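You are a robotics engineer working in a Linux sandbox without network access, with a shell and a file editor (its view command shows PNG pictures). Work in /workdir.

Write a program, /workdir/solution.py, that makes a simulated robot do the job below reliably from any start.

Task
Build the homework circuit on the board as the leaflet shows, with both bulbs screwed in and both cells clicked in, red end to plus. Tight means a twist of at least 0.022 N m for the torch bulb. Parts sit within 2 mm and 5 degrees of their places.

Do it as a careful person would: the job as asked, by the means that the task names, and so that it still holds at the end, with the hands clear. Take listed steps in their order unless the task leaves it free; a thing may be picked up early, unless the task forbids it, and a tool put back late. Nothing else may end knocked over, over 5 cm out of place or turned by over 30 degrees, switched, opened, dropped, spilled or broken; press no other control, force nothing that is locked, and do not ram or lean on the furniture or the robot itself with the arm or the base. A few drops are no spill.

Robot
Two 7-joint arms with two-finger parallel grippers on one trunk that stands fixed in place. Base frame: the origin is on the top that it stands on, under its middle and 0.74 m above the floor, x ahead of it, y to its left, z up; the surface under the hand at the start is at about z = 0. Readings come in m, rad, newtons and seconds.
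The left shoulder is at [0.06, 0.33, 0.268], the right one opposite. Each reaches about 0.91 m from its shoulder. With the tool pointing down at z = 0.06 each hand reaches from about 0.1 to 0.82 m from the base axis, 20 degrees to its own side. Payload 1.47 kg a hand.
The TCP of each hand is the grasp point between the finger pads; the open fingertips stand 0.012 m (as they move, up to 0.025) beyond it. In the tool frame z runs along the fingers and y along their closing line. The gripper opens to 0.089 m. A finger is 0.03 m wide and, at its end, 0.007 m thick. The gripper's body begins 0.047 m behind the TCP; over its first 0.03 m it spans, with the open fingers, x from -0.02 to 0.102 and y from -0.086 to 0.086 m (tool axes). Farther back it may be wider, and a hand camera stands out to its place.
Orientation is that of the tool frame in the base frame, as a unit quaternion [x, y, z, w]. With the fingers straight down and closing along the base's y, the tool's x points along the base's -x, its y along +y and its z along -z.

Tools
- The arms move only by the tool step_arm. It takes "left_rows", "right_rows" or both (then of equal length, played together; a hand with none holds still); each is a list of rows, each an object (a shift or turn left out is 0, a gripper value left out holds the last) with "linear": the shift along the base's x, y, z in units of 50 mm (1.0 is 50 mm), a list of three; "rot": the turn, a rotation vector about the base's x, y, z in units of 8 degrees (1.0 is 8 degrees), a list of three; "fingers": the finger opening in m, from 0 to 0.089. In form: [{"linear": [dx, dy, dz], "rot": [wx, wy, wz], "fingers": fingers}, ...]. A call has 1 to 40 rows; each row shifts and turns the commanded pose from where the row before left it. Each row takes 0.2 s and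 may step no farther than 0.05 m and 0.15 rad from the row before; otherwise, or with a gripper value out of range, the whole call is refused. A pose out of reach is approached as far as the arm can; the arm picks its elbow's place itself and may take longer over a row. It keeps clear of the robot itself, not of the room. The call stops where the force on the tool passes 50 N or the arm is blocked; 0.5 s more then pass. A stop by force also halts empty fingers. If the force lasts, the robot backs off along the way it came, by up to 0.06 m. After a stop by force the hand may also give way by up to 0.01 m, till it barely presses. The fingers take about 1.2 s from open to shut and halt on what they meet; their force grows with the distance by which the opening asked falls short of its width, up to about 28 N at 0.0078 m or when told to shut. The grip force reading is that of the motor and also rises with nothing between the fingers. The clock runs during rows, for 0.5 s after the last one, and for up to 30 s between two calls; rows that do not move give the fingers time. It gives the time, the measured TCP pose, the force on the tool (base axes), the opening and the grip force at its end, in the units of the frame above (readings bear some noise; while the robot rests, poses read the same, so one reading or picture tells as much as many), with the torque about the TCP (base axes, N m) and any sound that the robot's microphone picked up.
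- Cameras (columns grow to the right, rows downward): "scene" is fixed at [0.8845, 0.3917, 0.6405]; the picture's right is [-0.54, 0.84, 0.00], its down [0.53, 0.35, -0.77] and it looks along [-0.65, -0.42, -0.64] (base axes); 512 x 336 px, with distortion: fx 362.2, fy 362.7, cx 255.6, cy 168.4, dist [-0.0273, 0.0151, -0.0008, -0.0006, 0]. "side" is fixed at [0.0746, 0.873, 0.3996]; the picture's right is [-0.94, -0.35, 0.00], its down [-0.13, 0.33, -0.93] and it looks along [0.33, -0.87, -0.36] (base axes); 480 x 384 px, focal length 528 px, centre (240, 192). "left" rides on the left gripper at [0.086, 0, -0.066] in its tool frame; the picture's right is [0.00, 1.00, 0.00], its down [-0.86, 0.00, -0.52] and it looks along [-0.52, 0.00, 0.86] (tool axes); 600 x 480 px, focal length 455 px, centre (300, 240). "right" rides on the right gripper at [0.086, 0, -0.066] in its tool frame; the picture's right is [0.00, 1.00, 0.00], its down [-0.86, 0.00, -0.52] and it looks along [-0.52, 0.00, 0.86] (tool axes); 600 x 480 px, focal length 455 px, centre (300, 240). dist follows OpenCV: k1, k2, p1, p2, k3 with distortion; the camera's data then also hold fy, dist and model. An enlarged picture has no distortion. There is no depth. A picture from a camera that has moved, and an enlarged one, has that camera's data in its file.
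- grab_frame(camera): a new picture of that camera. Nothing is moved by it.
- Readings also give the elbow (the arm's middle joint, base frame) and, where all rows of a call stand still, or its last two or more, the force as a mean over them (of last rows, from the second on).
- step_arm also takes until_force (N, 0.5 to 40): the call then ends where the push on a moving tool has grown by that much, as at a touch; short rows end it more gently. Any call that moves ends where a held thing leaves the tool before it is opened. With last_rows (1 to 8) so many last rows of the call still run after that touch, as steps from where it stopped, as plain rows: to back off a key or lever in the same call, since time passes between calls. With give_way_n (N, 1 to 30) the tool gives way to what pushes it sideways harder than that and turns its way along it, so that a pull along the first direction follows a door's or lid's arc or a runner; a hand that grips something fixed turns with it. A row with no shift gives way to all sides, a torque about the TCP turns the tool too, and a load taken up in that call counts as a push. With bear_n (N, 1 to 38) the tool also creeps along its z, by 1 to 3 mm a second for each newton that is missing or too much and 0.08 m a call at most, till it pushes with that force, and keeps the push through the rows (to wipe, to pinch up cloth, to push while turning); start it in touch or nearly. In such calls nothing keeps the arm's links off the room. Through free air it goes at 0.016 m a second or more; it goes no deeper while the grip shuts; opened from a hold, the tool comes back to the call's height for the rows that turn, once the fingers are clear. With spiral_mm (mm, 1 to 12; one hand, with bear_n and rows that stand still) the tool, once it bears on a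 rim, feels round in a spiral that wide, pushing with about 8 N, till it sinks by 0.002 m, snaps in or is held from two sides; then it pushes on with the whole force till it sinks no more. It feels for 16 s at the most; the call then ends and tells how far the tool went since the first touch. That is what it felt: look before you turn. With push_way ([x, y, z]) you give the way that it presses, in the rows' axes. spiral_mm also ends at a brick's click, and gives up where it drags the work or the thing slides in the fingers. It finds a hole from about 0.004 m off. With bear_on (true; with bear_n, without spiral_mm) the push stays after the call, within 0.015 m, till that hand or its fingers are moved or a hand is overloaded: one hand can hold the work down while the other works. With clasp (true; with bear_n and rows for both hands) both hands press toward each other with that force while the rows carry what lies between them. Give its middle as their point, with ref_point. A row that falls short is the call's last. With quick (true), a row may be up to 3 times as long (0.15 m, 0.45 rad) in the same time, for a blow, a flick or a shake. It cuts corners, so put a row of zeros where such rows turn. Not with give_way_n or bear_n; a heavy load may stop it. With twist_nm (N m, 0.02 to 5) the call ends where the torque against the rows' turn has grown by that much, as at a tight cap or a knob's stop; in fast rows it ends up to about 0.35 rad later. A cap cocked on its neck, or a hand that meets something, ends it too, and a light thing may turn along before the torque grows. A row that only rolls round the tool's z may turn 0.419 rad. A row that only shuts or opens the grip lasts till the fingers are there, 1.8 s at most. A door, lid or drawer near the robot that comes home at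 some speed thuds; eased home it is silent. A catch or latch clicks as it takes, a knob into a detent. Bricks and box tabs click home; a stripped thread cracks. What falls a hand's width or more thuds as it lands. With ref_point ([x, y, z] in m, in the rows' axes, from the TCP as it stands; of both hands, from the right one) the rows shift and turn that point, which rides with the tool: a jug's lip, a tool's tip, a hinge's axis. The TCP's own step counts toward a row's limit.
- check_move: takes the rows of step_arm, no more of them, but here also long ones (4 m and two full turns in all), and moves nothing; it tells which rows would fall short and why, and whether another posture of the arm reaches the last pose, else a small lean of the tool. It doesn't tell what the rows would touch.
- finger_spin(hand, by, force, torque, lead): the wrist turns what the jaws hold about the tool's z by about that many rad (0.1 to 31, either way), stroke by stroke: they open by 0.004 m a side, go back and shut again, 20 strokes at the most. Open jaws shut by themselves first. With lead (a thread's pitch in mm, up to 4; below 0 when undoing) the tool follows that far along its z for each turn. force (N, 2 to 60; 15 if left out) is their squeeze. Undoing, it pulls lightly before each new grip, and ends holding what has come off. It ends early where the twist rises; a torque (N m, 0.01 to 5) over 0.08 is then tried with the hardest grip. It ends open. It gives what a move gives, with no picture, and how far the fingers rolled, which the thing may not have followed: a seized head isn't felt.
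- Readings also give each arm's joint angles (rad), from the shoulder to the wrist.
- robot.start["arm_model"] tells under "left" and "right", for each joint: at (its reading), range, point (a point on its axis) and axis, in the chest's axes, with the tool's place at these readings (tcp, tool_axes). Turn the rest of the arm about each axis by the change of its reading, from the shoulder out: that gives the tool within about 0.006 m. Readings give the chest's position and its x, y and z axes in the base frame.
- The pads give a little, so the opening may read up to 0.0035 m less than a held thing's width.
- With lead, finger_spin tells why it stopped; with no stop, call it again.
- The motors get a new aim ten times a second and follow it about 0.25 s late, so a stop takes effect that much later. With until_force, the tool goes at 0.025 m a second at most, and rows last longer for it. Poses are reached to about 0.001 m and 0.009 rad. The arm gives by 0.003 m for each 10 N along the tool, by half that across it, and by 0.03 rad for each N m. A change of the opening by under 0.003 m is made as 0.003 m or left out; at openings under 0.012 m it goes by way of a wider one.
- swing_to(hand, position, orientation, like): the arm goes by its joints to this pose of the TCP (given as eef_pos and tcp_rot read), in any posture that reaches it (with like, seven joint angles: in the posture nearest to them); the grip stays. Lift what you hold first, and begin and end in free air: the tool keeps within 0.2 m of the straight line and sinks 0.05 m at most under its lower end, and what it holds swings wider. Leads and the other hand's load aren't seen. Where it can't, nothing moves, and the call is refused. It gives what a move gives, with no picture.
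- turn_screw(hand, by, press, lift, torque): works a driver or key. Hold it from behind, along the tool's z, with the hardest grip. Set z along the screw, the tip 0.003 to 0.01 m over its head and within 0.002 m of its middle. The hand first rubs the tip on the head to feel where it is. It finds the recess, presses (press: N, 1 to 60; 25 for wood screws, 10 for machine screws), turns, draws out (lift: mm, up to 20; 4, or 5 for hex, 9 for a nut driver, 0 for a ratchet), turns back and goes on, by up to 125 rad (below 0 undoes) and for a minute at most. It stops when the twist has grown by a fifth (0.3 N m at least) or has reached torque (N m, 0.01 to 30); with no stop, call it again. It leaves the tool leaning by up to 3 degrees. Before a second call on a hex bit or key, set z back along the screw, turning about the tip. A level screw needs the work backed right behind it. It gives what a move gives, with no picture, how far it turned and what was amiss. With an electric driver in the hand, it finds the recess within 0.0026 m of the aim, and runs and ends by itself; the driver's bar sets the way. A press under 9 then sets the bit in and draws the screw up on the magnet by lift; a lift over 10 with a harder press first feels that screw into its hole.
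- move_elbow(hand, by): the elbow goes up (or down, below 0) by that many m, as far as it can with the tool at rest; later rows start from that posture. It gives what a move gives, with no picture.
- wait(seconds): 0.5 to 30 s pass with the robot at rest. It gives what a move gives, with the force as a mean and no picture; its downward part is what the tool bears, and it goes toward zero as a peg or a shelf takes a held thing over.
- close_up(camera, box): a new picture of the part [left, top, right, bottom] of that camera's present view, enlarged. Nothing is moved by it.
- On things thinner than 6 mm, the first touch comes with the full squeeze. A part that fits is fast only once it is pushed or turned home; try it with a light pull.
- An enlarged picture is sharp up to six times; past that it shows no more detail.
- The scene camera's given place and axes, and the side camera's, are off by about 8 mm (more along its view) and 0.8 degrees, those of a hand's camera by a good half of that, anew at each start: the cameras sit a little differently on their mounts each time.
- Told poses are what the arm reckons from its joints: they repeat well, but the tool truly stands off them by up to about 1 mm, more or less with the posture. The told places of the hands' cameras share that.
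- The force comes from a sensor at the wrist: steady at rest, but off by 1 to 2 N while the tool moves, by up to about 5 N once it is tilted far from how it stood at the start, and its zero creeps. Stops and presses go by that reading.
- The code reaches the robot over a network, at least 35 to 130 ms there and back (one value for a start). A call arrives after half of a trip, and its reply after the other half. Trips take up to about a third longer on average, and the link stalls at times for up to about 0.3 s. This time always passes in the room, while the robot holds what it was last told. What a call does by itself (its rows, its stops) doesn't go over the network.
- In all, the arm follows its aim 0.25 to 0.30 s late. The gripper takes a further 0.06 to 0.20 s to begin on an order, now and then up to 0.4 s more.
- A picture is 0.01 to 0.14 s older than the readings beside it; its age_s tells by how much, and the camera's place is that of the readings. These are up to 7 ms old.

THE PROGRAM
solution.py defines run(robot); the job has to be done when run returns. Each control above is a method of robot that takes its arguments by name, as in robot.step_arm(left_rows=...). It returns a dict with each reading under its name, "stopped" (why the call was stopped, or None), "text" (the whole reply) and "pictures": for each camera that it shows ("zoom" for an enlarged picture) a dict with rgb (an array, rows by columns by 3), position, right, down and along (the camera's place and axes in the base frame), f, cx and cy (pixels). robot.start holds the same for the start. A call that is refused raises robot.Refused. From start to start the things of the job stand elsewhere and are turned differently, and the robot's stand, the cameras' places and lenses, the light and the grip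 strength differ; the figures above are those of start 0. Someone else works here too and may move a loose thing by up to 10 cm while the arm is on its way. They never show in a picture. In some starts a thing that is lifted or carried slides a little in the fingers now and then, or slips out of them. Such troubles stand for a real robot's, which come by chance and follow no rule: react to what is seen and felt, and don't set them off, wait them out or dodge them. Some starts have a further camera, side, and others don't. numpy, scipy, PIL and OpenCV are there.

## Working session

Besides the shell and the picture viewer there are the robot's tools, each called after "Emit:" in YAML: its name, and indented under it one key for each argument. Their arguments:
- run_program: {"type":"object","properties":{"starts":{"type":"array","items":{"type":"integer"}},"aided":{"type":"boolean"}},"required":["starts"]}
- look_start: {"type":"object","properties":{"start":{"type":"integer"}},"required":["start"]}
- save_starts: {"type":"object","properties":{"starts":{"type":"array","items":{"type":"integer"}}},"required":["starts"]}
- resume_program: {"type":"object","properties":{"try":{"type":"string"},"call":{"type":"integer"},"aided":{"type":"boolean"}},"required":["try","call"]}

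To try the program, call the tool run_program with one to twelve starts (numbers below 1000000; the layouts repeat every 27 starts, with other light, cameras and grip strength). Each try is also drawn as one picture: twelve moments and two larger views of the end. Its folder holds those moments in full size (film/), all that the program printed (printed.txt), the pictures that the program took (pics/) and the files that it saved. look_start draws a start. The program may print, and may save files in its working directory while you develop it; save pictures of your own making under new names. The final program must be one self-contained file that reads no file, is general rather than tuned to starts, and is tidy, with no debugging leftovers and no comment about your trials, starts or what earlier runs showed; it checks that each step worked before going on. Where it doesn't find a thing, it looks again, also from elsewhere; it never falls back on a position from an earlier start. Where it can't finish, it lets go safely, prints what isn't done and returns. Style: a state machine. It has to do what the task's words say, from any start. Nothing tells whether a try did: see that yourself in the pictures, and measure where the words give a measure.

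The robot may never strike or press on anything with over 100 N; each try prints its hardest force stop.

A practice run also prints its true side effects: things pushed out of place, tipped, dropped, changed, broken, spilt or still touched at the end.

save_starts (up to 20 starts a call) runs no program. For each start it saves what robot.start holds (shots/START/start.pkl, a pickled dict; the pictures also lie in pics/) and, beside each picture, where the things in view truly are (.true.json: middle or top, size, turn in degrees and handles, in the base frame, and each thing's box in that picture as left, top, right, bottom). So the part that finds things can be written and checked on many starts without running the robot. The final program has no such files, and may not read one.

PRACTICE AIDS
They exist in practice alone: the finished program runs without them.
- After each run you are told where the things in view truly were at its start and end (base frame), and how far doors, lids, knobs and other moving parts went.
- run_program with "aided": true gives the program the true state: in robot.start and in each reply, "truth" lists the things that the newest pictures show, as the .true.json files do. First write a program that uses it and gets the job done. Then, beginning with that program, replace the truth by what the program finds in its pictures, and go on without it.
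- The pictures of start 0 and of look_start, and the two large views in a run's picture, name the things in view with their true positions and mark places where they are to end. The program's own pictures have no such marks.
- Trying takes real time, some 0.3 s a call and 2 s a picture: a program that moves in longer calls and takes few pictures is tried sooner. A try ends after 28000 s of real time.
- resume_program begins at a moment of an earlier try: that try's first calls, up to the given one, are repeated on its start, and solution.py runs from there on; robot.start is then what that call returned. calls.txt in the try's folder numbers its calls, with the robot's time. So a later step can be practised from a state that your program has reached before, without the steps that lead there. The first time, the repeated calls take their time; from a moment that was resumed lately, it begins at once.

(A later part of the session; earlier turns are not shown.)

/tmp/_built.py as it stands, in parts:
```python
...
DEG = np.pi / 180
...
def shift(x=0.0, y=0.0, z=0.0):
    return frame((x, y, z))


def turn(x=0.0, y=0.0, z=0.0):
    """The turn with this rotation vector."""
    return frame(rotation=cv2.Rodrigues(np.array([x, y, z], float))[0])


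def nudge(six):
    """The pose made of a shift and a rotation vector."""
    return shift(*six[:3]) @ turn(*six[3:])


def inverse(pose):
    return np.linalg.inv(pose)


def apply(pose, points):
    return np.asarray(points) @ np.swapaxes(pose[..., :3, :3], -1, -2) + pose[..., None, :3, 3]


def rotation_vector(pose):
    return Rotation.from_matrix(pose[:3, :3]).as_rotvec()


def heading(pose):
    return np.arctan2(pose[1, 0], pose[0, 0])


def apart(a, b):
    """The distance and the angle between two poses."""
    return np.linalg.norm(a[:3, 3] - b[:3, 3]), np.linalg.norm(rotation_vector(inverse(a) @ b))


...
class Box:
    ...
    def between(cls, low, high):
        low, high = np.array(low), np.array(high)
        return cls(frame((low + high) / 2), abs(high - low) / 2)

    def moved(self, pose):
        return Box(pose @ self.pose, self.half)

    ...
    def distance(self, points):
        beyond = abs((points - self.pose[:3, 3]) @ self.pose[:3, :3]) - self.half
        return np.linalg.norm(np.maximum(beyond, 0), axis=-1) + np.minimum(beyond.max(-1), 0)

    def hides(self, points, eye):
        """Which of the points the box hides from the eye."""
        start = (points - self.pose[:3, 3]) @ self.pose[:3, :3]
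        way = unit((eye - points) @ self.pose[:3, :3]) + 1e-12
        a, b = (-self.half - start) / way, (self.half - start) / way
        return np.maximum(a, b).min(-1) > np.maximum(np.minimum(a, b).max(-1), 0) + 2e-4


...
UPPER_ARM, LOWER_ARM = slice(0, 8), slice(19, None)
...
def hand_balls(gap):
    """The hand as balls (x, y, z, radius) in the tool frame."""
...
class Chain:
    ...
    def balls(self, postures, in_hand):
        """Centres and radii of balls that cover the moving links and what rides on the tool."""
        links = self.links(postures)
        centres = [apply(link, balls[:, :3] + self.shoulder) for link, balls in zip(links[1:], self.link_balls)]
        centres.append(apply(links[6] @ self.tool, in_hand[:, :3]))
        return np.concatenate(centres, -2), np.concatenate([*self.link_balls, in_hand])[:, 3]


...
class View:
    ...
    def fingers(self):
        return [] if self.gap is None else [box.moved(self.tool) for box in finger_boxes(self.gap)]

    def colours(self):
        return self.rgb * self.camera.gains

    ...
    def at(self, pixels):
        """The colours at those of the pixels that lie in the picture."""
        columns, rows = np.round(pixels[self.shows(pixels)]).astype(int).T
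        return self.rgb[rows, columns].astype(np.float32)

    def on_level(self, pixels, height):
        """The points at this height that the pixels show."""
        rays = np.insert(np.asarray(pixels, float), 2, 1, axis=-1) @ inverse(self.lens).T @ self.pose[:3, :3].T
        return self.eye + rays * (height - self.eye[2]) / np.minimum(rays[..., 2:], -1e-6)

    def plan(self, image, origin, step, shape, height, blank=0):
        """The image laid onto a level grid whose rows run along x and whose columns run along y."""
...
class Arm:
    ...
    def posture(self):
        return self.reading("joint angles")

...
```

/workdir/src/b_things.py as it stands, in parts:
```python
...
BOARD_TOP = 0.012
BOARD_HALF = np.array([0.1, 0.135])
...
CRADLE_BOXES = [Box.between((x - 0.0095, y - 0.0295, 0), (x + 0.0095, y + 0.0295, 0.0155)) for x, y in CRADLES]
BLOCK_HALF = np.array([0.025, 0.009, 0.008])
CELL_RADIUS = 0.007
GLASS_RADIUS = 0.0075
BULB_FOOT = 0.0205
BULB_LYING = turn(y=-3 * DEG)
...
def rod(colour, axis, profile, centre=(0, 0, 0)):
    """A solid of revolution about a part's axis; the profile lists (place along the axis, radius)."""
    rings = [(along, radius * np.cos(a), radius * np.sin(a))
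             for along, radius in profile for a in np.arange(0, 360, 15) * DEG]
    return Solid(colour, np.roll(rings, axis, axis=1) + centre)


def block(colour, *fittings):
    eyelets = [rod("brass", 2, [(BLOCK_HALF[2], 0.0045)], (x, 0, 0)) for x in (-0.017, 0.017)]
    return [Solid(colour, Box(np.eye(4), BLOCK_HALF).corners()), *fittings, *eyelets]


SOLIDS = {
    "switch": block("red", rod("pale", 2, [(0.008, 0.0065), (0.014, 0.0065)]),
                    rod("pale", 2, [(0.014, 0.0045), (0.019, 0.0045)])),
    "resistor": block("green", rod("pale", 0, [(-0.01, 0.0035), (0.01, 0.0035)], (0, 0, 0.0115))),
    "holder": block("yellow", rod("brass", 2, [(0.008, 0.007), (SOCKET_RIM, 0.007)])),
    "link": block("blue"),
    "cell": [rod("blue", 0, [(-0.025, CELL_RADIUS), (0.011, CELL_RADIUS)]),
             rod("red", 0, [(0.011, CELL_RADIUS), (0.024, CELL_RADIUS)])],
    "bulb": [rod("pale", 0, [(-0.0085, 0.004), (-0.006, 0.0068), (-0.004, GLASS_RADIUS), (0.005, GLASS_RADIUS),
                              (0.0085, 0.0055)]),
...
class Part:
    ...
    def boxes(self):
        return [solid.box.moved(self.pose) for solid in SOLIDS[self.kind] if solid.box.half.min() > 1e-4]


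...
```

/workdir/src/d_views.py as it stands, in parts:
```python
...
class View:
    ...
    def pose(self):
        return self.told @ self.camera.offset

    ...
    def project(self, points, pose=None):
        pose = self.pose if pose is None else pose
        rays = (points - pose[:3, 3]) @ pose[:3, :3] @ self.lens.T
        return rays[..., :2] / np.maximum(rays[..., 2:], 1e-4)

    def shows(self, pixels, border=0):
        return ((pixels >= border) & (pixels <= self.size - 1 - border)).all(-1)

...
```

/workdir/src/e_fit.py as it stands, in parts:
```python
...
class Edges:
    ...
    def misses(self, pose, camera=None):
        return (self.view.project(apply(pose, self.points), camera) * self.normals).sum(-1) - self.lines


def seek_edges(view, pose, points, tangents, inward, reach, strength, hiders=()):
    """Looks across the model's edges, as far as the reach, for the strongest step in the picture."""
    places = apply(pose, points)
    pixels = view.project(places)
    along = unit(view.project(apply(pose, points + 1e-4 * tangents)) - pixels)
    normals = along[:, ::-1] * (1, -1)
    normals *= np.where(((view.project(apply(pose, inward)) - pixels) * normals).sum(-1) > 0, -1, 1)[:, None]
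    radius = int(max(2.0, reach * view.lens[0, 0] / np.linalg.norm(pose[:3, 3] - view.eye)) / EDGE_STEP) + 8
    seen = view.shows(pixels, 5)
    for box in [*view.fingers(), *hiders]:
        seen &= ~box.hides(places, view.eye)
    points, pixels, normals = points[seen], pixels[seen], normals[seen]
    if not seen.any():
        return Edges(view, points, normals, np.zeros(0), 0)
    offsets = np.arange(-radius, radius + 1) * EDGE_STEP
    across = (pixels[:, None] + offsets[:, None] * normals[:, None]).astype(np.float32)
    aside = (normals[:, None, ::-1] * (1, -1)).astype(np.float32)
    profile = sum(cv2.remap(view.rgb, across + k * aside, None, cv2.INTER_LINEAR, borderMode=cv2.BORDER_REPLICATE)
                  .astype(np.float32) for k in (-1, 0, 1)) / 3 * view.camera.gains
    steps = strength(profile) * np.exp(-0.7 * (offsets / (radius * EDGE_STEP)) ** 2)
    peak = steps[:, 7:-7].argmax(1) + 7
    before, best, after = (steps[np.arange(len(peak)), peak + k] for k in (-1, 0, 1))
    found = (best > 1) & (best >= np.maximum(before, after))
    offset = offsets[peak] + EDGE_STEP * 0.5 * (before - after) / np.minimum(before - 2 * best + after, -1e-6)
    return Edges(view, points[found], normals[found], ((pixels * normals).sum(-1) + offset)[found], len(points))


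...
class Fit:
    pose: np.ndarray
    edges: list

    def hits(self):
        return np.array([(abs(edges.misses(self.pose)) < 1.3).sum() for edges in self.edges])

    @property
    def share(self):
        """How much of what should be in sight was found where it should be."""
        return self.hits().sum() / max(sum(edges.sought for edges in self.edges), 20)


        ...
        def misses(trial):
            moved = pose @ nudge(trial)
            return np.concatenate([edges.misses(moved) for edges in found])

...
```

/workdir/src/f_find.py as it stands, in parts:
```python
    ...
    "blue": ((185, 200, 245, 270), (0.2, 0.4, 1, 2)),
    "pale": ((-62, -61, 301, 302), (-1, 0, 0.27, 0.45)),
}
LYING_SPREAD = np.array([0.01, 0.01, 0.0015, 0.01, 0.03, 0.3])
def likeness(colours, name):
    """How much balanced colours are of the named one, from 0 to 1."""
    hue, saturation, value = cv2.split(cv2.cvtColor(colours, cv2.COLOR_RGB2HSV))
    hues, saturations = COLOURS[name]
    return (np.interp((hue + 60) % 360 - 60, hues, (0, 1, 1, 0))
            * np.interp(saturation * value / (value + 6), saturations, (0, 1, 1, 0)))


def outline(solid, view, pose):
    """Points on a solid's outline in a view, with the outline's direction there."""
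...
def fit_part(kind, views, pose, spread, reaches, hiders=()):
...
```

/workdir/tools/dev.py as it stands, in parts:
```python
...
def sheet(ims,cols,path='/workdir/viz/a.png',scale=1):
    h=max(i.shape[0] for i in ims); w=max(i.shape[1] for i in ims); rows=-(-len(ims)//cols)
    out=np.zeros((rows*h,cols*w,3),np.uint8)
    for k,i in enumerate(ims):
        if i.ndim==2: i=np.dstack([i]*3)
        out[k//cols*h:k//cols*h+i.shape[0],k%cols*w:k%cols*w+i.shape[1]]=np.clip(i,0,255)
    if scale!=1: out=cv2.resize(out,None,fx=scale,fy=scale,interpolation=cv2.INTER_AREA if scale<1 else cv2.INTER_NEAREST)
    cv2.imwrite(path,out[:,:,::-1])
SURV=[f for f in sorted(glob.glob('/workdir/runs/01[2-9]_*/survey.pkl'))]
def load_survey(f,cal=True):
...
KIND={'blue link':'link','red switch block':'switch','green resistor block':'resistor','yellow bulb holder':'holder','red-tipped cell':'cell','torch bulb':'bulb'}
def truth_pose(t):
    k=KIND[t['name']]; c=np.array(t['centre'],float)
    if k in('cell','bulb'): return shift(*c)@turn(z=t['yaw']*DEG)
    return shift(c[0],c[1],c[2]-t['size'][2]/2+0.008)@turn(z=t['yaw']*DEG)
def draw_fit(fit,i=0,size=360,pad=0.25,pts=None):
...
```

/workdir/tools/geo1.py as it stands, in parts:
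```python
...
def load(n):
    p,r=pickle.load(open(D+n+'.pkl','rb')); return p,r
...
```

View /workdir/viz/a.png

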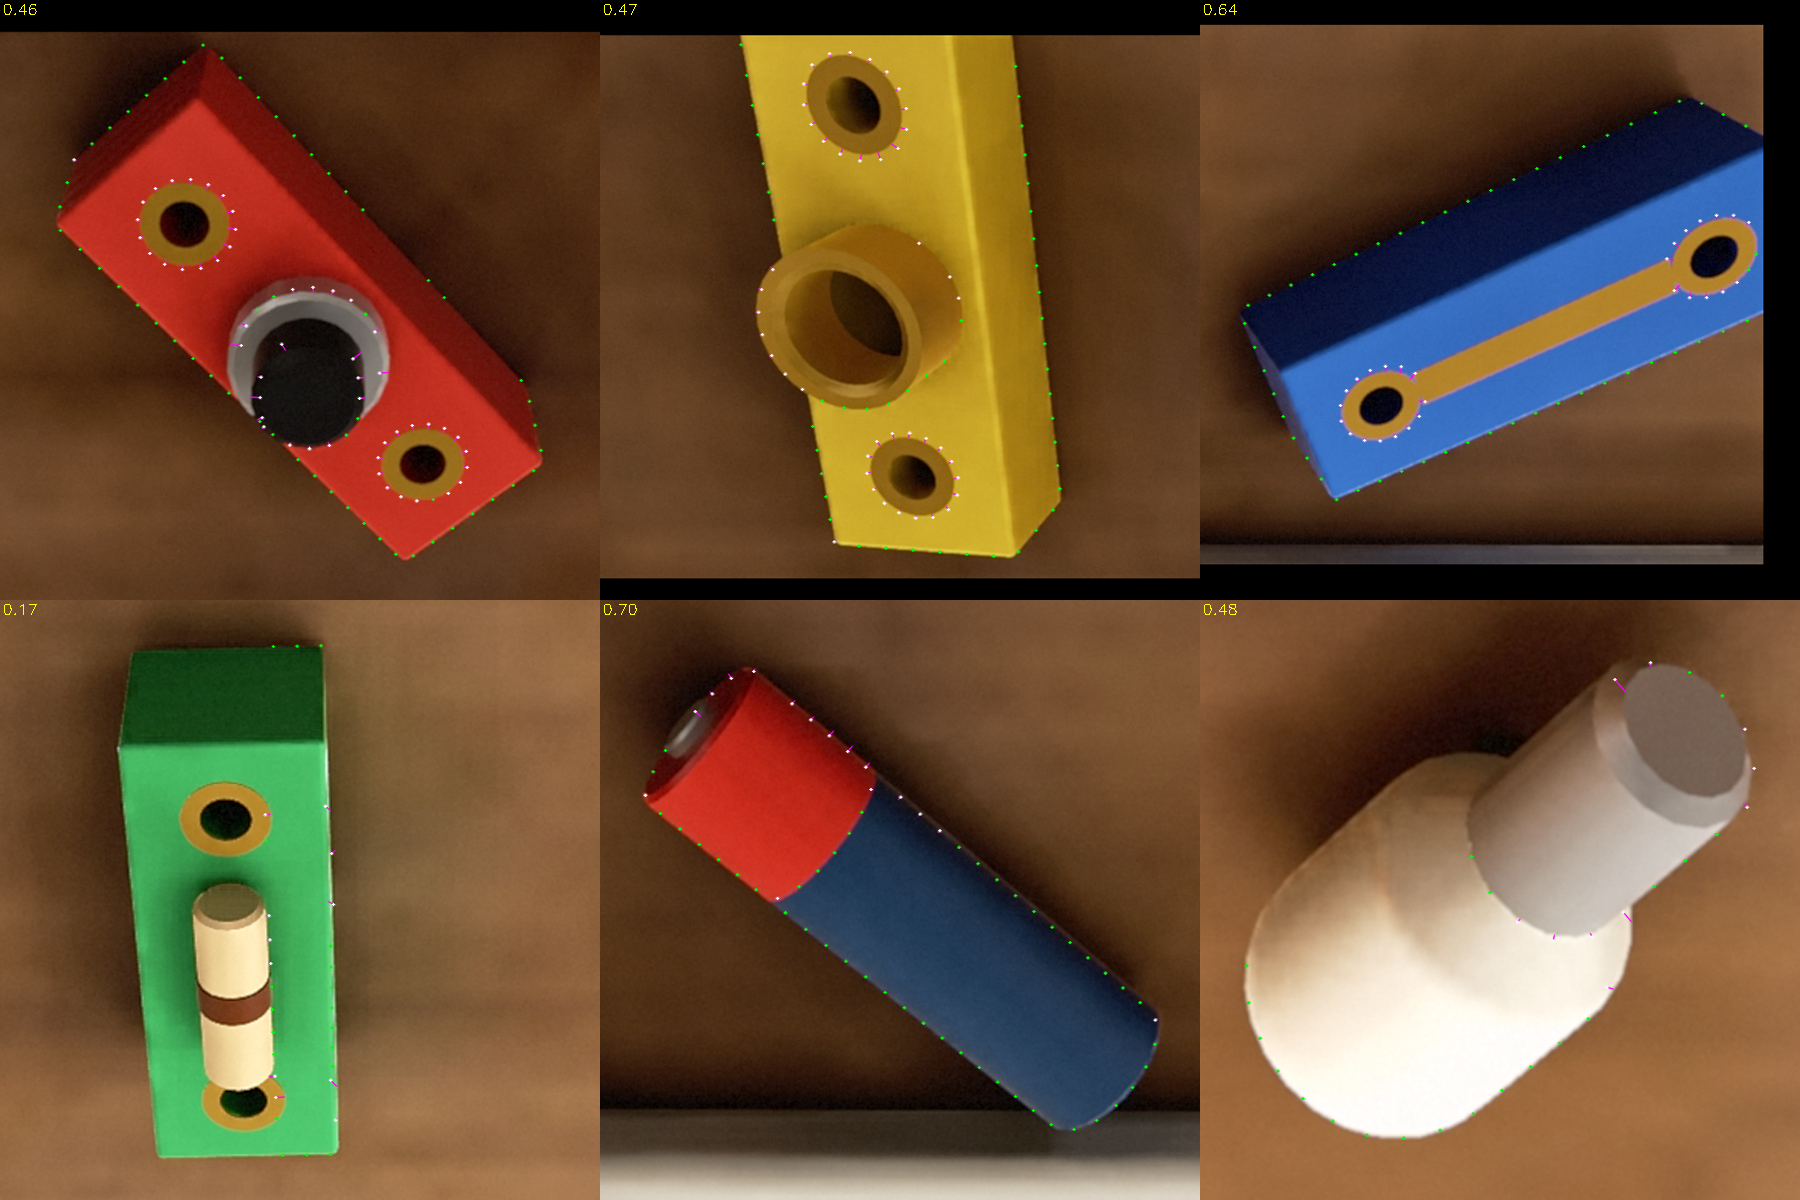

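```bash
cd /workdir && python3 - <<'EOF'
s=open('src/b_things.py').read()
s=s.replace("(BLOCK_HALF[2], 0.0045)","(BLOCK_HALF[2], 0.0042)")
s=s.replace('rod("pale", 2, [(0.008, 0.0065), (0.014, 0.0065)])','rod("pale", 2, [(0.008, 0.007), (0.011, 0.007)])').replace('[(0.014, 0.0045), (0.019, 0.0045)]','[(0.011, 0.005), (0.018, 0.005), (0.019, 0.0045)]')
open('src/b_things.py','w').write(s)
s=open('src/f_find.py').read()
s=s.replace("(-1, 0, 0.27, 0.45)","(-1, 0, 0.35, 0.58)")
open('src/f_find.py','w').write(s)
s=open('src/e_fit.py').read()
s=s.replace('''        return np.array([(abs(edges.misses(self.pose)) < 1.3).sum() for edges in self.edges])''','''        return np.array([(abs(edges.misses(self.pose)) < max(1.5, edges.view.pixels(0.0004, self.pose))).sum()
                         for edges in self.edges])''')
s=s.replace("reach * view.lens[0, 0] / np.linalg.norm(pose[:3, 3] - view.eye)","view.pixels(reach, pose)")
open('src/e_fit.py','w').write(s)
s=open('src/d_views.py').read()
s=s.replace('''    def shows(''','''    def pixels(self, length, pose):
        """How many pixels a length spans at a thing's distance."""
        return length * self.lens[0, 0] / np.linalg.norm(pose[:3, 3] - self.eye)

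    def shows(''')
open('src/d_views.py','w').write(s)
EOF
cat > /tmp/t11.py <<'EOF'
import sys; sys.path.insert(0,'/workdir/tools')
from dev import *
d=load_survey(SURV[0]); cam=d['cams']['right']; cam.offset=nudge([-.0046,-.00052,.00575,.0005,.003,-.0001])
ims=[]
def ld(n,c=cam):
    o=pickle.load(open(f'/workdir/runs/{n}.pkl','rb')); return View(o[0] if isinstance(o,tuple) else o,c)
def allpts(f,k,size=500):
    v=f.edges[0].view; P=np.concatenate([outline(s,v,f.pose)[0] for s in SOLIDS[k]]); e=f.edges[0]
    im=draw_fit(f,size=size,pad=0.1,pts=P)
    p=v.project(apply(f.pose,P)); c=(p.min(0)+p.max(0))/2; r=np.ptp(p,axis=0).max()*0.6+3; kk=size/(2*r)
    for s in SOLIDS[k]: cv2.polylines(im,[cv2.convexHull(((v.project(apply(f.pose,s.points))-c+r)*kk).astype(np.int32))],True,(0,255,255),1)
    return im
for n,k,c in (('004_start0/switch','switch',cam),('004_start0/res','resistor',d['cams']['left']),('004_start0/cell','cell',cam),('004_start0/bulb','bulb',cam),('009_start0/b2z','bulb',cam),('009_start0/b2','bulb',cam),('008_start0/b1','bulb',cam),('004_start0/holder','holder',cam)):
    v=ld(n,c); best=None
    for t in d['truth']:
        if KIND.get(t['name'])==k:
          for dy in ((0,) if k!='bulb' else range(0,360,20)):
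            T=truth_pose(t)@turn(z=dy*DEG)
            if not v.shows(v.project(T[:3,3])): continue
            f=fit_part(k,[v],T@shift(-0.006)@BULB_LYING if k=='bulb' else T,LYING_SPREAD*(1,1,.02,.1,.1 if k=='bulb' else 5,1),(0.005,0.003,0.002,0.001))
            if best is None or f.share>best[0].share: best=(f,T)
    f,T=best; print(n,f.pose[:3,3]*1000,heading(f.pose)/DEG,(inverse(T)@f.pose)[:3,3]*1000,rotation_vector(inverse(T)@f.pose)/DEG); ims.append(allpts(f,k))
sheet(ims,4)
EOF
python3 /tmp/t11.py
```

```text
004_start0/switch [ 220.884 -194.821    8.492] 41.156685601622094 [ 0.03   0.211 -0.008] [0.05  0.64  0.156]
004_start0/res [441.9   346.42    7.488] -177.95167029558894 [-0.845  1.61  -0.012] [-0.029 -0.218  0.048]
004_start0/cell [191.224 -69.429   7.017] -133.198974328815 [-1.317 -0.885  0.017] [ 0.005 -3.568 -1.197]
004_start0/bulb [ 480.736 -301.044    7.047] 136.6448348250674 [-5.619 -4.206  0.047] [-0.786 -1.877 28.625]
009_start0/b2z [ 480.183 -300.488    7.054] 138.41712677290363 [-6.244  0.212  0.054] [ 0.251 -2.47  -9.572]
009_start0/b2 [ 479.853 -300.373    7.035] 138.55610277387837 [-5.448  2.29   0.035] [  0.77   -2.918 -29.404]
008_start0/b1 [ 479.958 -300.28     7.074] 138.77765648863814 [-4.652 -3.702  0.074] [-0.805 -2.914 30.736]
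004_start0/holder [ 182.875 -260.873    7.99 ] 175.2483754354424 [ 0.136 -0.116 -0.01 ] [-0.032 -0.109  0.248]
```

View /workdir/viz/a.png

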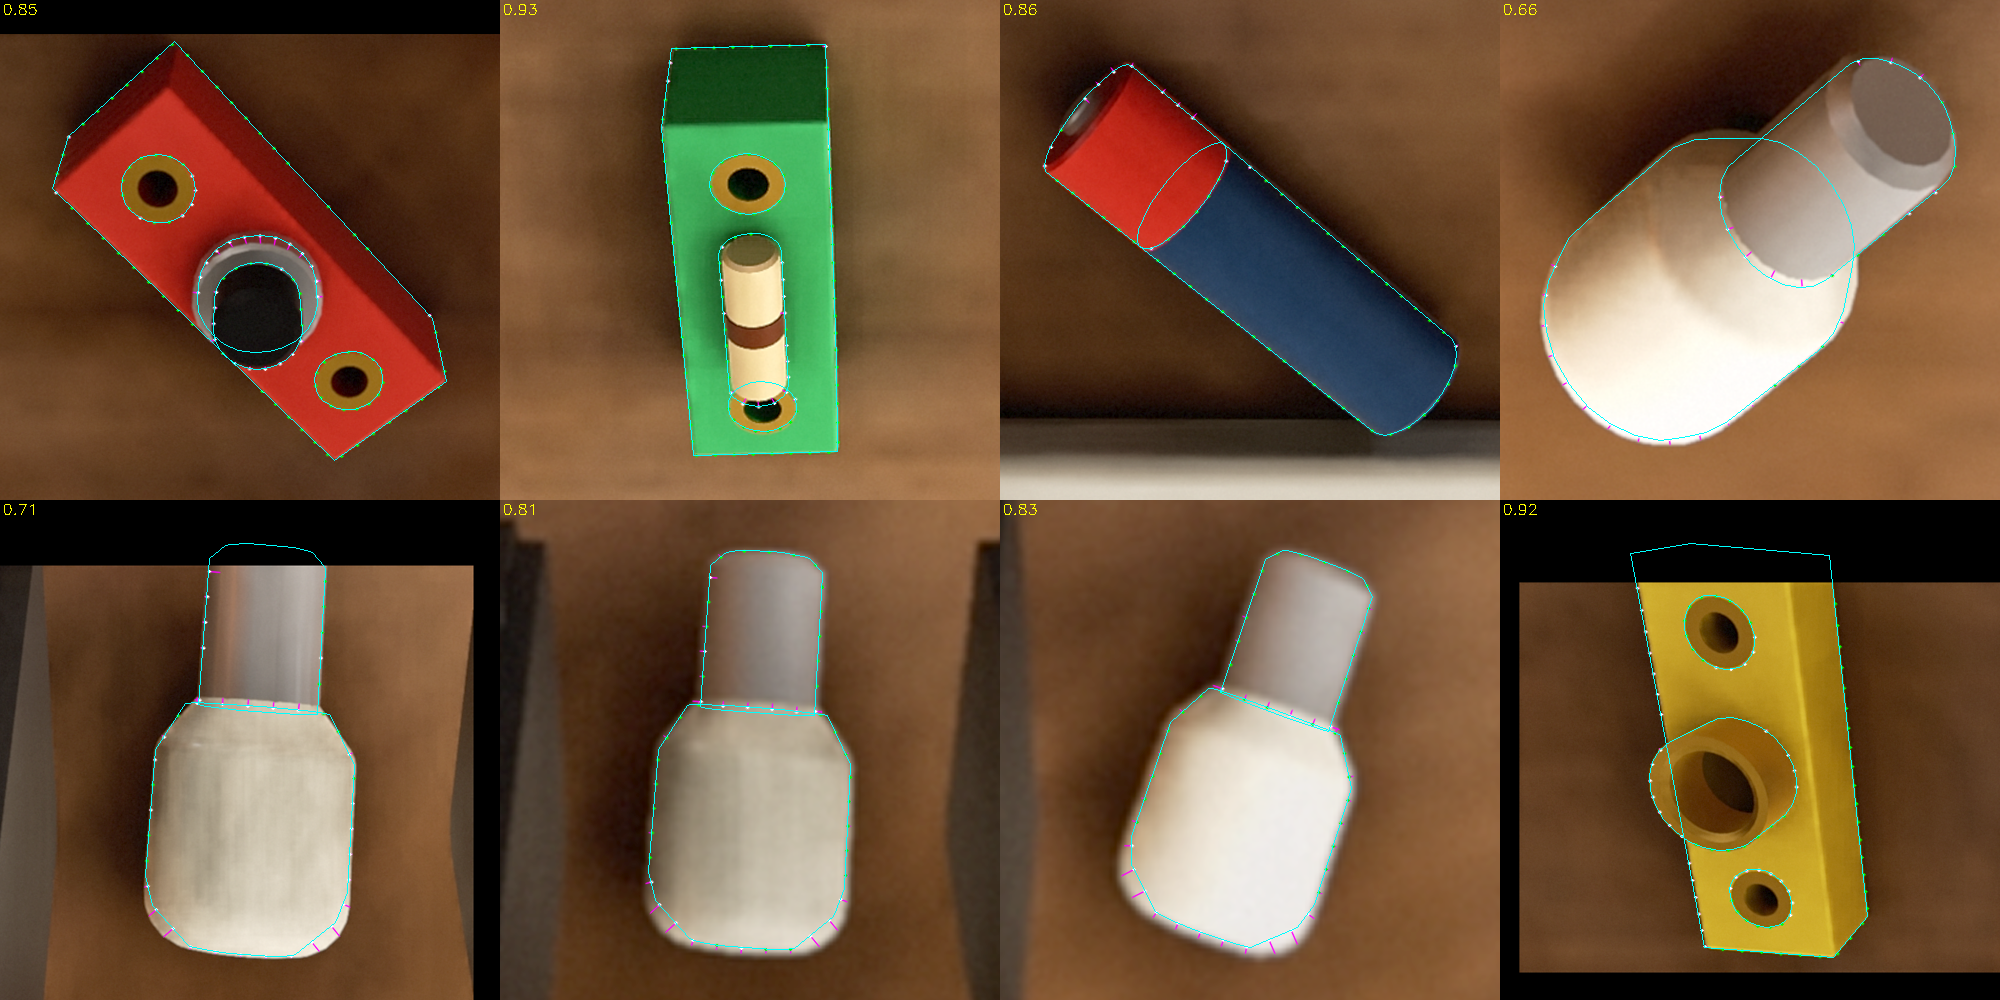

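```bash
cd /workdir && python3 - <<'EOF'
s=open('src/b_things.py').read()
s=s.replace('[(0.008, 0.007), (0.011, 0.007)]','[(0.008, 0.0075), (0.01, 0.0075)]').replace('[(0.011, 0.005), (0.018','[(0.01, 0.005), (0.018')
s=s.replace('[(-0.01, 0.0035), (0.01, 0.0035)], (0, 0, 0.0115)','[(-0.009, 0.0032), (0.009, 0.0032)], (0, 0, 0.0114)')
s=s.replace('(0.024, CELL_RADIUS)])','(0.0232, CELL_RADIUS), (0.0238, 0.0064)])')
a=s.index('    "bulb": [rod'); b=s.index('}\n',a)
s=s[:a]+'''    "bulb": [rod("pale", 0, [(-0.0087, 0.0045), (-0.008, 0.0062), (-0.0068, 0.0072), (-0.005, GLASS_RADIUS),
                             (0.005, GLASS_RADIUS), (0.009, 0.0048)]),
             rod("pale", 0, [(0.009, 0.0045), (0.0194, 0.0045), (BULB_FOOT, 0.0036)])],
'''+s[b:]
s=s.replace("BULB_FOOT = 0.0205","BULB_FOOT = 0.0203")
open('src/b_things.py','w').write(s)
s=open('src/e_fit.py').read()
s=s.replace('''    @property
    def share(self):''','''    def shares(self):
        return self.hits() / np.maximum([edges.sought for edges in self.edges], 20)

    @property
    def share(self):''')
open('src/e_fit.py','w').write(s)
EOF
cat >> src/f_find.py <<'EOF'
def resting_poses(kind, fallen):
    """How a part may lie on the table with its length along x; the fallen ways come after the usual ones."""
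    if kind == "cell":
        return [shift(0.007 * way, 0, CELL_RADIUS) @ turn(z=np.arccos(way)) for way in (1, -1)]
    if kind == "bulb":
        return [shift(-0.004 * way, 0, 0.0072) @ turn(z=np.arccos(way)) @ BULB_LYING for way in (1, -1)]
    poses = [shift(z=BLOCK_HALF[2])]
    if fallen:
        poses += [shift(z=BLOCK_HALF[1]) @ turn(x=way * 90 * DEG) for way in (1, -1)]
        poses += [shift(z=BLOCK_HALF[2]) @ turn(x=np.pi)] * (kind == "link")
    return poses


def patches(view, colour, height):
    """The level poses of the patches of a colour that have about a part's size."""
    mask = cv2.morphologyEx((likeness(view.colours(), colour) > 0.5).astype(np.uint8), cv2.MORPH_OPEN, np.ones((2, 2)))
    if colour == "pale":
        mask &= view.rgb.max(-1) > 60
    mask = cv2.morphologyEx(mask, cv2.MORPH_CLOSE, np.ones((3, 3)))
    count, labels, stats, _ = cv2.connectedComponentsWithStats(mask)
    for label in np.flatnonzero((stats[:, 4] > 60) & (stats[:, 4] < 40000) & (np.arange(count) > 0)):
        left, top, width, tall, _ = stats[label]
        pixels = cv2.convexHull(cv2.findNonZero((labels[top:top + tall, left:left + width] == label).astype(np.uint8)))
        hull = view.on_level(pixels[:, 0] + (left, top), height)[:, :2]
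        moments = cv2.moments((hull * 1000).astype(np.float32))
        if 130 < moments["m00"] < 2600 and np.ptp(hull, axis=0).max() < 0.085:
            yaw = 0.5 * np.arctan2(2 * moments["mu11"], moments["mu20"] - moments["mu02"])
            yield shift(*np.array([moments["m10"], moments["m01"]]) / moments["m00"] / 1000) @ turn(z=yaw)


def sightings(kind, view, level=0.0, fallen=False):
    """Fits of a kind of part to the patches of its colour in one view."""
    for patch in patches(view, SOLIDS[kind][0].colour, level + 0.008):
        fits = [fit_part(kind, [view], shift(z=level) @ patch @ lying, LYING_SPREAD, (0.005, 0.003, 0.0015))
                for lying in resting_poses(kind, fallen)]
        best = max(fits, key=lambda fit: fit.share)
        if best.share > 0.45:
            yield best


def find_parts(kind, views, level=0.0, fallen=False):
    """The parts of a kind on which several views agree, the surest first, as (score, pose)."""
    found = []
    for seen in sorted((fit for view in views for fit in sightings(kind, view, level, fallen)), key=lambda f: -f.share):
        if all(apart(seen.pose, pose)[0] > 0.018 for _, pose in found):
            showing = [view for view in views if view.shows(view.project(seen.pose[:3, 3]), 15)]
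            fit = fit_part(kind, showing, seen.pose, LYING_SPREAD * (1, 1, 6, 1, 3, 1), (0.006, 0.004, 0.002, 0.002))
            shares = np.sort(fit.shares())[::-1]
            if len(shares) > 1 and shares[1] > 0.5 and -0.002 < fit.pose[2, 3] - level < 0.04:
                found.append((shares[:3].mean(), fit.pose))
    return sorted(found, key=lambda item: -item[0])


EOF
cat > /tmp/t12.py <<'EOF'
import sys; sys.path.insert(0,'/workdir/tools')
from dev import *
for f in SURV:
    d=load_survey(f); t0=time.time(); print(d['name'])
    for k in SOLIDS:
        tr=[t for t in d['truth'] if KIND.get(t['name'])==k]; o=[]; n=0
        for sc,P in find_parts(k,d['views']):
            c=P[:3,3] if k!='bulb' else apply(P,[[0.0058,0,0]])[0]
            t=min(tr,key=lambda t:np.linalg.norm(np.array(t['centre'][:2])-c[:2])); T=truth_pose(t); e=(c-T[:3,3])*1000
            if np.linalg.norm(e)>12: o.append('FALSE %.2f %s'%(sc,P[:3,3])); continue
            n+=1; a=(heading(P)-heading(T))/DEG; a=(a+90)%180-90 if k!='cell' else (a+180)%360-180
            o.append('%.2f (%.0f %.0f %.0f|%s %.0f)'%(sc,*e,'' if k=='bulb' else '%.0f'%a,np.arcsin(P[2,0])/DEG))
        print('   ',k,'' if n==len(tr) else 'MISSING',*o)
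    print('    time',round(time.time()-t0,1))
EOF
python3 /tmp/t12.py
```

```text
012_start0
    switch  0.98 (0 0 1|0 -0)
    resistor  0.97 (1 -1 2|-0 -1)
    holder  0.97 (-0 0 1|0 0) 0.94 (-0 0 1|0 3)
    link  1.00 (1 -0 1|-0 0) 1.00 (1 0 2|0 -1) 1.00 (1 0 1|-0 -1) 0.99 (1 -1 2|0 -0) 0.66 (1 0 1|1 -1)
    cell  0.95 (1 -0 1|-1 2) 0.94 (0 1 1|0 2) FALSE 0.58 [0.205 0.194 0.007]
    bulb  1.00 (-0 0 -0| 2) 1.00 (1 1 2| 2) FALSE 0.69 [0.123 0.221 0.014] FALSE 0.67 [0.443 0.344 0.019] FALSE 0.66 [ 0.14  -0.102  0.007] FALSE 0.63 [0.215 0.214 0.011] FALSE 0.62 [0.198 0.202 0.014] FALSE 0.57 [0.209 0.197 0.015] FALSE 0.57 [0.175 0.007 0.016] FALSE 0.55 [0.294 0.331 0.016] FALSE 0.53 [0.167 0.023 0.013] FALSE 0.53 [0.553 0.052 0.005] FALSE 0.38 [0.048 0.211 0.016]
    time 11.8
013_start15
    switch  0.98 (1 -2 -1|-0 1)
    resistor  0.97 (1 -2 1|-0 1)
    holder  0.99 (3 -2 2|0 -1) 0.98 (1 -1 1|0 2)
    link  1.00 (2 -1 2|-1 -1) 1.00 (1 -1 0|-0 -0) 0.99 (1 -1 0|0 0) 0.99 (1 -1 -0|-0 0) 0.99 (2 -1 0|0 -0)Traceback (most recent call last):
  File "/tmp/t12.py", line 7, in <module>
    for sc,P in find_parts(k,d['views']):
                ~~~~~~~~~~^^^^^^^^^^^^^^
  File "/tmp/_built.py", line 717, in find_parts
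    fit = fit_part(kind, showing, seen.pose, LYING_SPREAD * (1, 1, 6, 1, 3, 1), (0.006, 0.004, 0.002, 0.002))
  File "/tmp/_built.py", line 668, in fit_part
    return settle(seek, views, pose, spread, reaches)
  File "/tmp/_built.py", line 546, in settle
    pixels = max(view.pixels(reach, pose) for view in views)
ValueError: max() iterable argument is empty
```

```bash
cd /workdir && python3 - <<'EOF'
s=open('src/f_find.py').read()
s=s[:s.index('def sightings')]+'''def filled(kind, view, pose):
    """How far a part's body shows its colour where it is thought to be, from 0 to 1."""
    shares = []
    for solid in SOLIDS[kind][:2 if kind in ("cell", "bulb") else 1]:
        middle = solid.box.pose[:3, 3]
        rim = outline(solid, view, pose)[0]
        points = apply(pose, np.concatenate([middle + share * (rim - middle) for share in (0.45, 0.75)]))
        for box in view.fingers():
            points = points[~box.hides(points, view.eye)]
        colours = view.at(view.project(points)) * view.camera.gains
        if len(colours) > 5:
            shares.append(likeness(colours[None], solid.colour).mean())
    return min(1.0, min(shares, default=0) / (0.85 if kind == "bulb" else 0.6))


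def sureness(kind, fit):
    """For each view of a fit, how well the part's outline and its colour show there."""
    return fit.shares() * [filled(kind, edges.view, fit.pose) for edges in fit.edges]


def find_parts(kind, views, known=(), level=0.0, fallen=False):
    """The parts of a kind on which several views agree and that are not known yet, the surest first."""
    found = []
    for view in views:
        for patch in patches(view, SOLIDS[kind][0].colour, level + 0.008):
            taken = [box for part in [*known, *(part for _, part in found)] for box in part.boxes()]
            if any(box.distance(patch[:3, 3] + (0, 0, level + 0.008)) < 0.004 for box in taken):
                continue
            guesses = [shift(z=level) @ patch @ lying for lying in resting_poses(kind, fallen)]
            fits = [fit_part(kind, [view], guess, LYING_SPREAD, (0.005, 0.003, 0.0015))
                    for guess in guesses if filled(kind, view, guess) > 0.3]
            seen = max(fits, key=lambda fit: sureness(kind, fit)[0], default=None)
            if seen is None or sureness(kind, seen)[0] < 0.45:
                continue
            showing = [other for other in views if other is view or other.shows(other.project(seen.pose[:3, 3]), 15)]
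            fit = fit_part(kind, showing, seen.pose, LYING_SPREAD * (1, 1, 6, 1, 3, 1), (0.006, 0.004, 0.002, 0.002))
            best = np.sort(np.append(sureness(kind, fit), (0, 0)))[::-1][:3]
            if best[1] > 0.6 and -0.002 < fit.pose[2, 3] - level < 0.04:
                found.append((best.mean(), Part(kind, fit.pose)))
    return [part for _, part in sorted(found, key=lambda item: -item[0])]


'''
open('src/f_find.py','w').write(s)
EOF
cat > /tmp/t12.py <<'EOF'
import sys; sys.path.insert(0,'/workdir/tools')
from dev import *
for f in SURV:
    d=load_survey(f); t0=time.time(); known=[]; line=d['name']; E=[]
    for k in SOLIDS:
        tr=[t for t in d['truth'] if KIND.get(t['name'])==k]; o=[]; n=0
        ps=find_parts(k,d['views'],known); known+=ps
        for p in ps:
            P=p.pose; ft=fit_part(k,[v for v in d['views'] if v.shows(v.project(P[:3,3]),5)],P,LYING_SPREAD*1e-3,(0.002,)); sc=np.sort(sureness(k,ft))[::-1][:3].mean()
            c=P[:3,3] if k!='bulb' else apply(P,[[0.0058,0,0]])[0]
            t=min(tr,key=lambda t:np.linalg.norm(np.array(t['centre'][:2])-c[:2])); T=truth_pose(t); e=(c-T[:3,3])*1000
            if np.linalg.norm(e)>12: o.append('FALSE %s %.2f %s'%(k,sc,P[:3,3])); continue
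            n+=1; a=(heading(P)-heading(T))/DEG; a=(a+90)%180-90 if k!='cell' else (a+180)%360-180
            E.append(e)
            if sc<0.85 or abs(e).max()>2.5 or (abs(a)>3 and k!='bulb') or P[2,3]>0.0105: o.append('%s %.2f (%.0f %.0f %.0f|%s %.0f z%.0f)'%(k,sc,*e,'' if k=='bulb' else '%.0f'%a,np.arcsin(P[2,0])/DEG,P[2,3]*1000))
        line+=('' if n==len(tr) else ' MISSING '+k)+''.join(' '+x for x in o)
    pickle.dump([(p.kind,p.pose) for p in known],open(f.replace('survey.pkl','parts.pkl'),'wb'))
    print(line,'| mean',np.mean(E,0).round(1),'time',round(time.time()-t0,1))
EOF
python3 /tmp/t12.py
```

```text
012_start0 link 0.64 (6 -9 2|0 -0 z10) | mean [ 0.8 -0.6  1.3] time 5.9
013_start15 holder 0.99 (3 -2 2|0 -1 z10) bulb 1.00 (2 -2 -1| 2 z11) | mean [ 1.5 -1.4  0.4] time 7.2
013_start17 FALSE bulb 0.69 [ 0.558 -0.388  0.005] | mean [0.1 0.6 0.4] time 7.2
013_start23 FALSE bulb 0.63 [ 0.494 -0.342  0.006] FALSE bulb 0.60 [ 0.545 -0.142 -0.001] | mean [-0.1 -0.3  0.8] time 7.1
013_start3 | mean [1.2 0.4 0.2] time 7.2
013_start4 bulb 1.00 (1 1 -0| 3 z11) FALSE bulb 0.58 [ 0.409 -0.206  0.007] | mean [0.6 0.6 0.5] time 6.6
013_start9 holder 0.84 (-1 -0 1|0 0 z9) FALSE bulb 0.62 [0.459 0.236 0.007] | mean [-0.9 -0.4  0.2] time 6.7
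```

```bash
cd /workdir && cat > src/g_room.py <<'EOF'
# ---------------------------------------------------------------------------------------------------------------------
# What the arms must keep clear of
# ---------------------------------------------------------------------------------------------------------------------

CLUTTER_TOP = 0.3
UNDER_SHOULDER = 0.18
CELL_SIZE = 0.004
LAYER = 0.006
RACK_TOP = 0.014
BASE_COLUMNS = ((0.066, 0.014), (0.05, 0.27))
TRUNK_COLUMNS = ((0.065, 0.115), (0.025, 2.0))


def column_distance(points, place, radius, top):
    beside, above = np.linalg.norm(points[..., :2] - place, axis=-1) - radius, points[..., 2] - top
    return np.hypot(np.maximum(beside, 0), np.maximum(above, 0)) + np.minimum(np.maximum(beside, above), 0)


def silhouettes(view, boxes, margin):
    mask = np.zeros(view.rgb.shape[:2], np.uint8)
    for box in boxes:
        corners = Box(box.pose, box.half + margin).corners()
        if ((corners - view.eye) @ view.pose[:3, 2]).min() > 0.01:
            cv2.fillConvexPoly(mask, cv2.convexHull(np.round(view.project(corners)).astype(np.int32)), 1)
    return mask > 0


class Room:
    """The things on the table: the board and the parts as boxes, all else as heights on a grid."""

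    def __init__(self):
        self.arms, self.parts = [], []
        self.board = self.origin = self.places = self.heights = self.wooden = self.field = None

    def expect(self, board):
        """Takes the table around the board to be full of things, except under the arms' shoulders."""
        self.board = board
        self.origin = np.array([-0.2, board[1, 3] - 0.8])
        self.places = self.origin + np.moveaxis(np.mgrid[:275, :400], 0, -1) * CELL_SIZE
        self.heights = np.full(self.places.shape[:2], CLUTTER_TOP)
        self.wooden = np.zeros(self.heights.shape, bool)
        near_board = abs(self.places[..., 1] - board[1, 3]) < 0.6
        for arm in self.arms:
            offset = self.places - arm.chain.shoulder[:2]
            self.heights[(np.linalg.norm(offset, axis=-1) < 0.2) & (near_board | (offset[..., 0] < 0.1))] = UNDER_SHOULDER
        self.measure()

    def columns(self):
        return ([(arm.chain.shoulder[:2], *size) for arm in self.arms for size in BASE_COLUMNS]
                + [(np.zeros(2), *size) for size in TRUNK_COLUMNS])

    def board_boxes(self):
        plate = Box.between((*-BOARD_HALF, -BOARD_TOP), (*BOARD_HALF, 0))
        return [box.moved(self.board) for box in (plate, *CRADLE_BOXES)]

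    def carve(self, views):
        """Lowers the heights wherever a view looks through to the bare table, the board or a part."""
        shape = self.heights.shape
        levels = np.arange(0.003, CLUTTER_TOP, LAYER)
        free, blocked = np.zeros((2, len(levels), *shape), np.uint8)
        bright, plain = np.zeros((2, *shape))
        known = self.board_boxes() + [box for part in self.parts for box in part.boxes()]
        for view in views:
            colours = cv2.GaussianBlur(view.colours(), None, 1.0)
            wood, hidden = likeness(colours, "wood") > 0.5, silhouettes(view, view.fingers(), 0.003)
            bare = cv2.morphologyEx((wood | silhouettes(view, known, 0.003)).astype(np.uint8), cv2.MORPH_OPEN,
                                    np.ones((5, 5))) * ~hidden
            verdict = np.dstack([bare, (bare == 0) & ~hidden]).astype(np.uint8) * 255
            for index, level in enumerate(levels):
                flat = view.plan(verdict, self.origin, CELL_SIZE, shape, level) > 128
                free[index] += flat[..., 0]
                blocked[index] += flat[..., 1]
            table = wood & ~hidden
            red = colours[..., 0] * table
            usual = cv2.blur(red, (151, 151)) / (cv2.blur(table.astype(np.float32), (151, 151)) + 1e-3)
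            lighter = red > 1.2 * np.maximum(usual, np.median(red[table]) if table.any() else 0)
            bright += view.plan(lighter.astype(np.float32), self.origin, CELL_SIZE, shape, 0.008)
            plain += view.plan((table & ~lighter).astype(np.float32), self.origin, CELL_SIZE, shape, 0.008)
        standing = np.logical_and.accumulate(free == 0)
        reach = ndimage.maximum_filter(standing, (5, 13, 13))
        solid = standing | ((free == 0) & (blocked >= 3) & reach)
        heights = (solid * (levels + LAYER / 2)[:, None, None].astype(np.float32)).max(0)
        for place, radius, _ in self.columns():
            heights[np.linalg.norm(self.places - place, axis=-1) < radius + 0.025] = 0
        self.heights = np.minimum(self.heights, heights)
        self.wooden = ndimage.binary_opening(ndimage.binary_closing(bright > plain, iterations=2), iterations=2)
        self.measure()

    def measure(self):
        """Tabulates the distance from the heights."""
        levels = np.arange(0, CLUTTER_TOP + 0.1, LAYER)
        squares = np.full((len(levels), *self.heights.shape), 1.0, np.float32)
        for index, level in enumerate(levels[levels < self.heights.max()]):
            beside = cv2.distanceTransform((self.heights <= level + 1e-4).astype(np.uint8), cv2.DIST_L2, 5)
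            beside = (np.clip(beside, 0.5, 100) - 0.5) * CELL_SIZE
            above = np.maximum(levels[index:] - level - LAYER, 0).astype(np.float32)
            np.minimum(squares[index:], beside ** 2 + above[:, None, None] ** 2, out=squares[index:])
        self.field = np.sqrt(squares)

    def cells(self, points):
        return np.moveaxis((points[..., :2] - self.origin) / CELL_SIZE, -1, 0)

    def clearance(self, centres, radii, ignore=()):
        """How far each ball keeps from the table and from the things on it."""
        room = ndimage.map_coordinates(self.field, [centres[..., 2] / LAYER, *self.cells(centres)], order=1, mode="nearest")
        room = np.minimum(room, centres[..., 2])
        low = centres[..., 2] - radii < 0.09
        points = centres[low]
        if len(points):
            boxes = self.board_boxes() + [box for part in self.parts if part not in ignore for box in part.boxes()]
            near = room[low]
            for box in boxes:
                if box.distance(points.mean(0)) < np.linalg.norm(np.ptp(points, axis=0)) + 0.08:
                    near = np.minimum(near, box.distance(points))
            room[low] = near
        return room - radii

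    def fixed_clearance(self, centres, radii):
        """How far each ball keeps from the arms' bases and from the trunk."""
        return np.min([column_distance(centres, *column) for column in self.columns()], axis=0) - radii

    def arm_clearance(self, arm, postures, in_hand, ignore):
        centres, radii = arm.chain.balls(postures, in_hand)
        room = self.clearance(centres, radii, ignore).min(1)
        room = np.minimum(room, self.fixed_clearance(centres[:, 4:], radii[4:]).min(1))
        pairs = [(centres[:, LOWER_ARM], radii[LOWER_ARM], centres[:, UPPER_ARM], radii[UPPER_ARM])]
        pairs += [(centres, radii, *other.chain.balls(other.posture[None], hand_balls(other.gap)[::3]))
                  for other in self.arms if other is not arm]
        for a, a_radii, b, b_radii in pairs:
            squares = (a * a).sum(-1)[..., None] + (b * b).sum(-1)[:, None] - 2 * a @ np.swapaxes(b, 1, 2)
            room = np.minimum(room, (np.sqrt(np.maximum(squares, 0)) - a_radii[:, None] - b_radii).min((1, 2)))
        return room


EOF
cat >> tools/dev.py <<'EOF'
class FakeRobot:
    class Refused(Exception): pass
    def __init__(s,start): s.start=start
def draw_room(room,k=2):
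    h=room.heights; im=cv2.applyColorMap(np.clip(h/0.3*235+20,0,255).astype(np.uint8),cv2.COLORMAP_TURBO)[:,:,::-1]*(h>0)[...,None]
    im[room.wooden&(h==0)]=(110,90,70); im=cv2.resize(im,None,fx=k,fy=k,interpolation=cv2.INTER_NEAREST)
    px=lambda P:(((P[:,:2]-room.origin)/CELL_SIZE+.5)*k)[:,::-1].round().astype(np.int32)
    for b in room.board_boxes()+[b for p in room.parts for b in p.boxes()[:2]]: cv2.polylines(im,[cv2.convexHull(px(b.corners()))],True,(255,255,255),1)
    for c,r,t in room.columns(): cv2.circle(im,tuple(px(c[None])[0]),int(r/CELL_SIZE*k),(255,255,255),1)
    return np.ascontiguousarray(im[::-1,::-1])
def room_of(f):
    d=load_survey(f); room=Room(); rb=FakeRobot(d['start']); arms=[Arm(rb,h,room) for h in ('left','right')]
    room.expect(d['board']); room.parts=[Part(*a) for a in pickle.load(open(f.replace('survey.pkl','parts.pkl'),'rb'))][:13]
    room.carve(d['views']); return d,room
EOF
cat > /tmp/t13.py <<'EOF'
import sys; sys.path.insert(0,'/workdir/tools')
from dev import *
ims=[]
for f in [SURV[i] for i in (0,1,2,6)]:
    t=time.time(); d,room=room_of(f); print(time.time()-t); ims.append(draw_room(room))
sheet(ims,2)
EOF
python3 /tmp/t13.py
```

```text
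1.6085765361785889
1.5679171085357666
1.3524525165557861
1.3528556823730469
```

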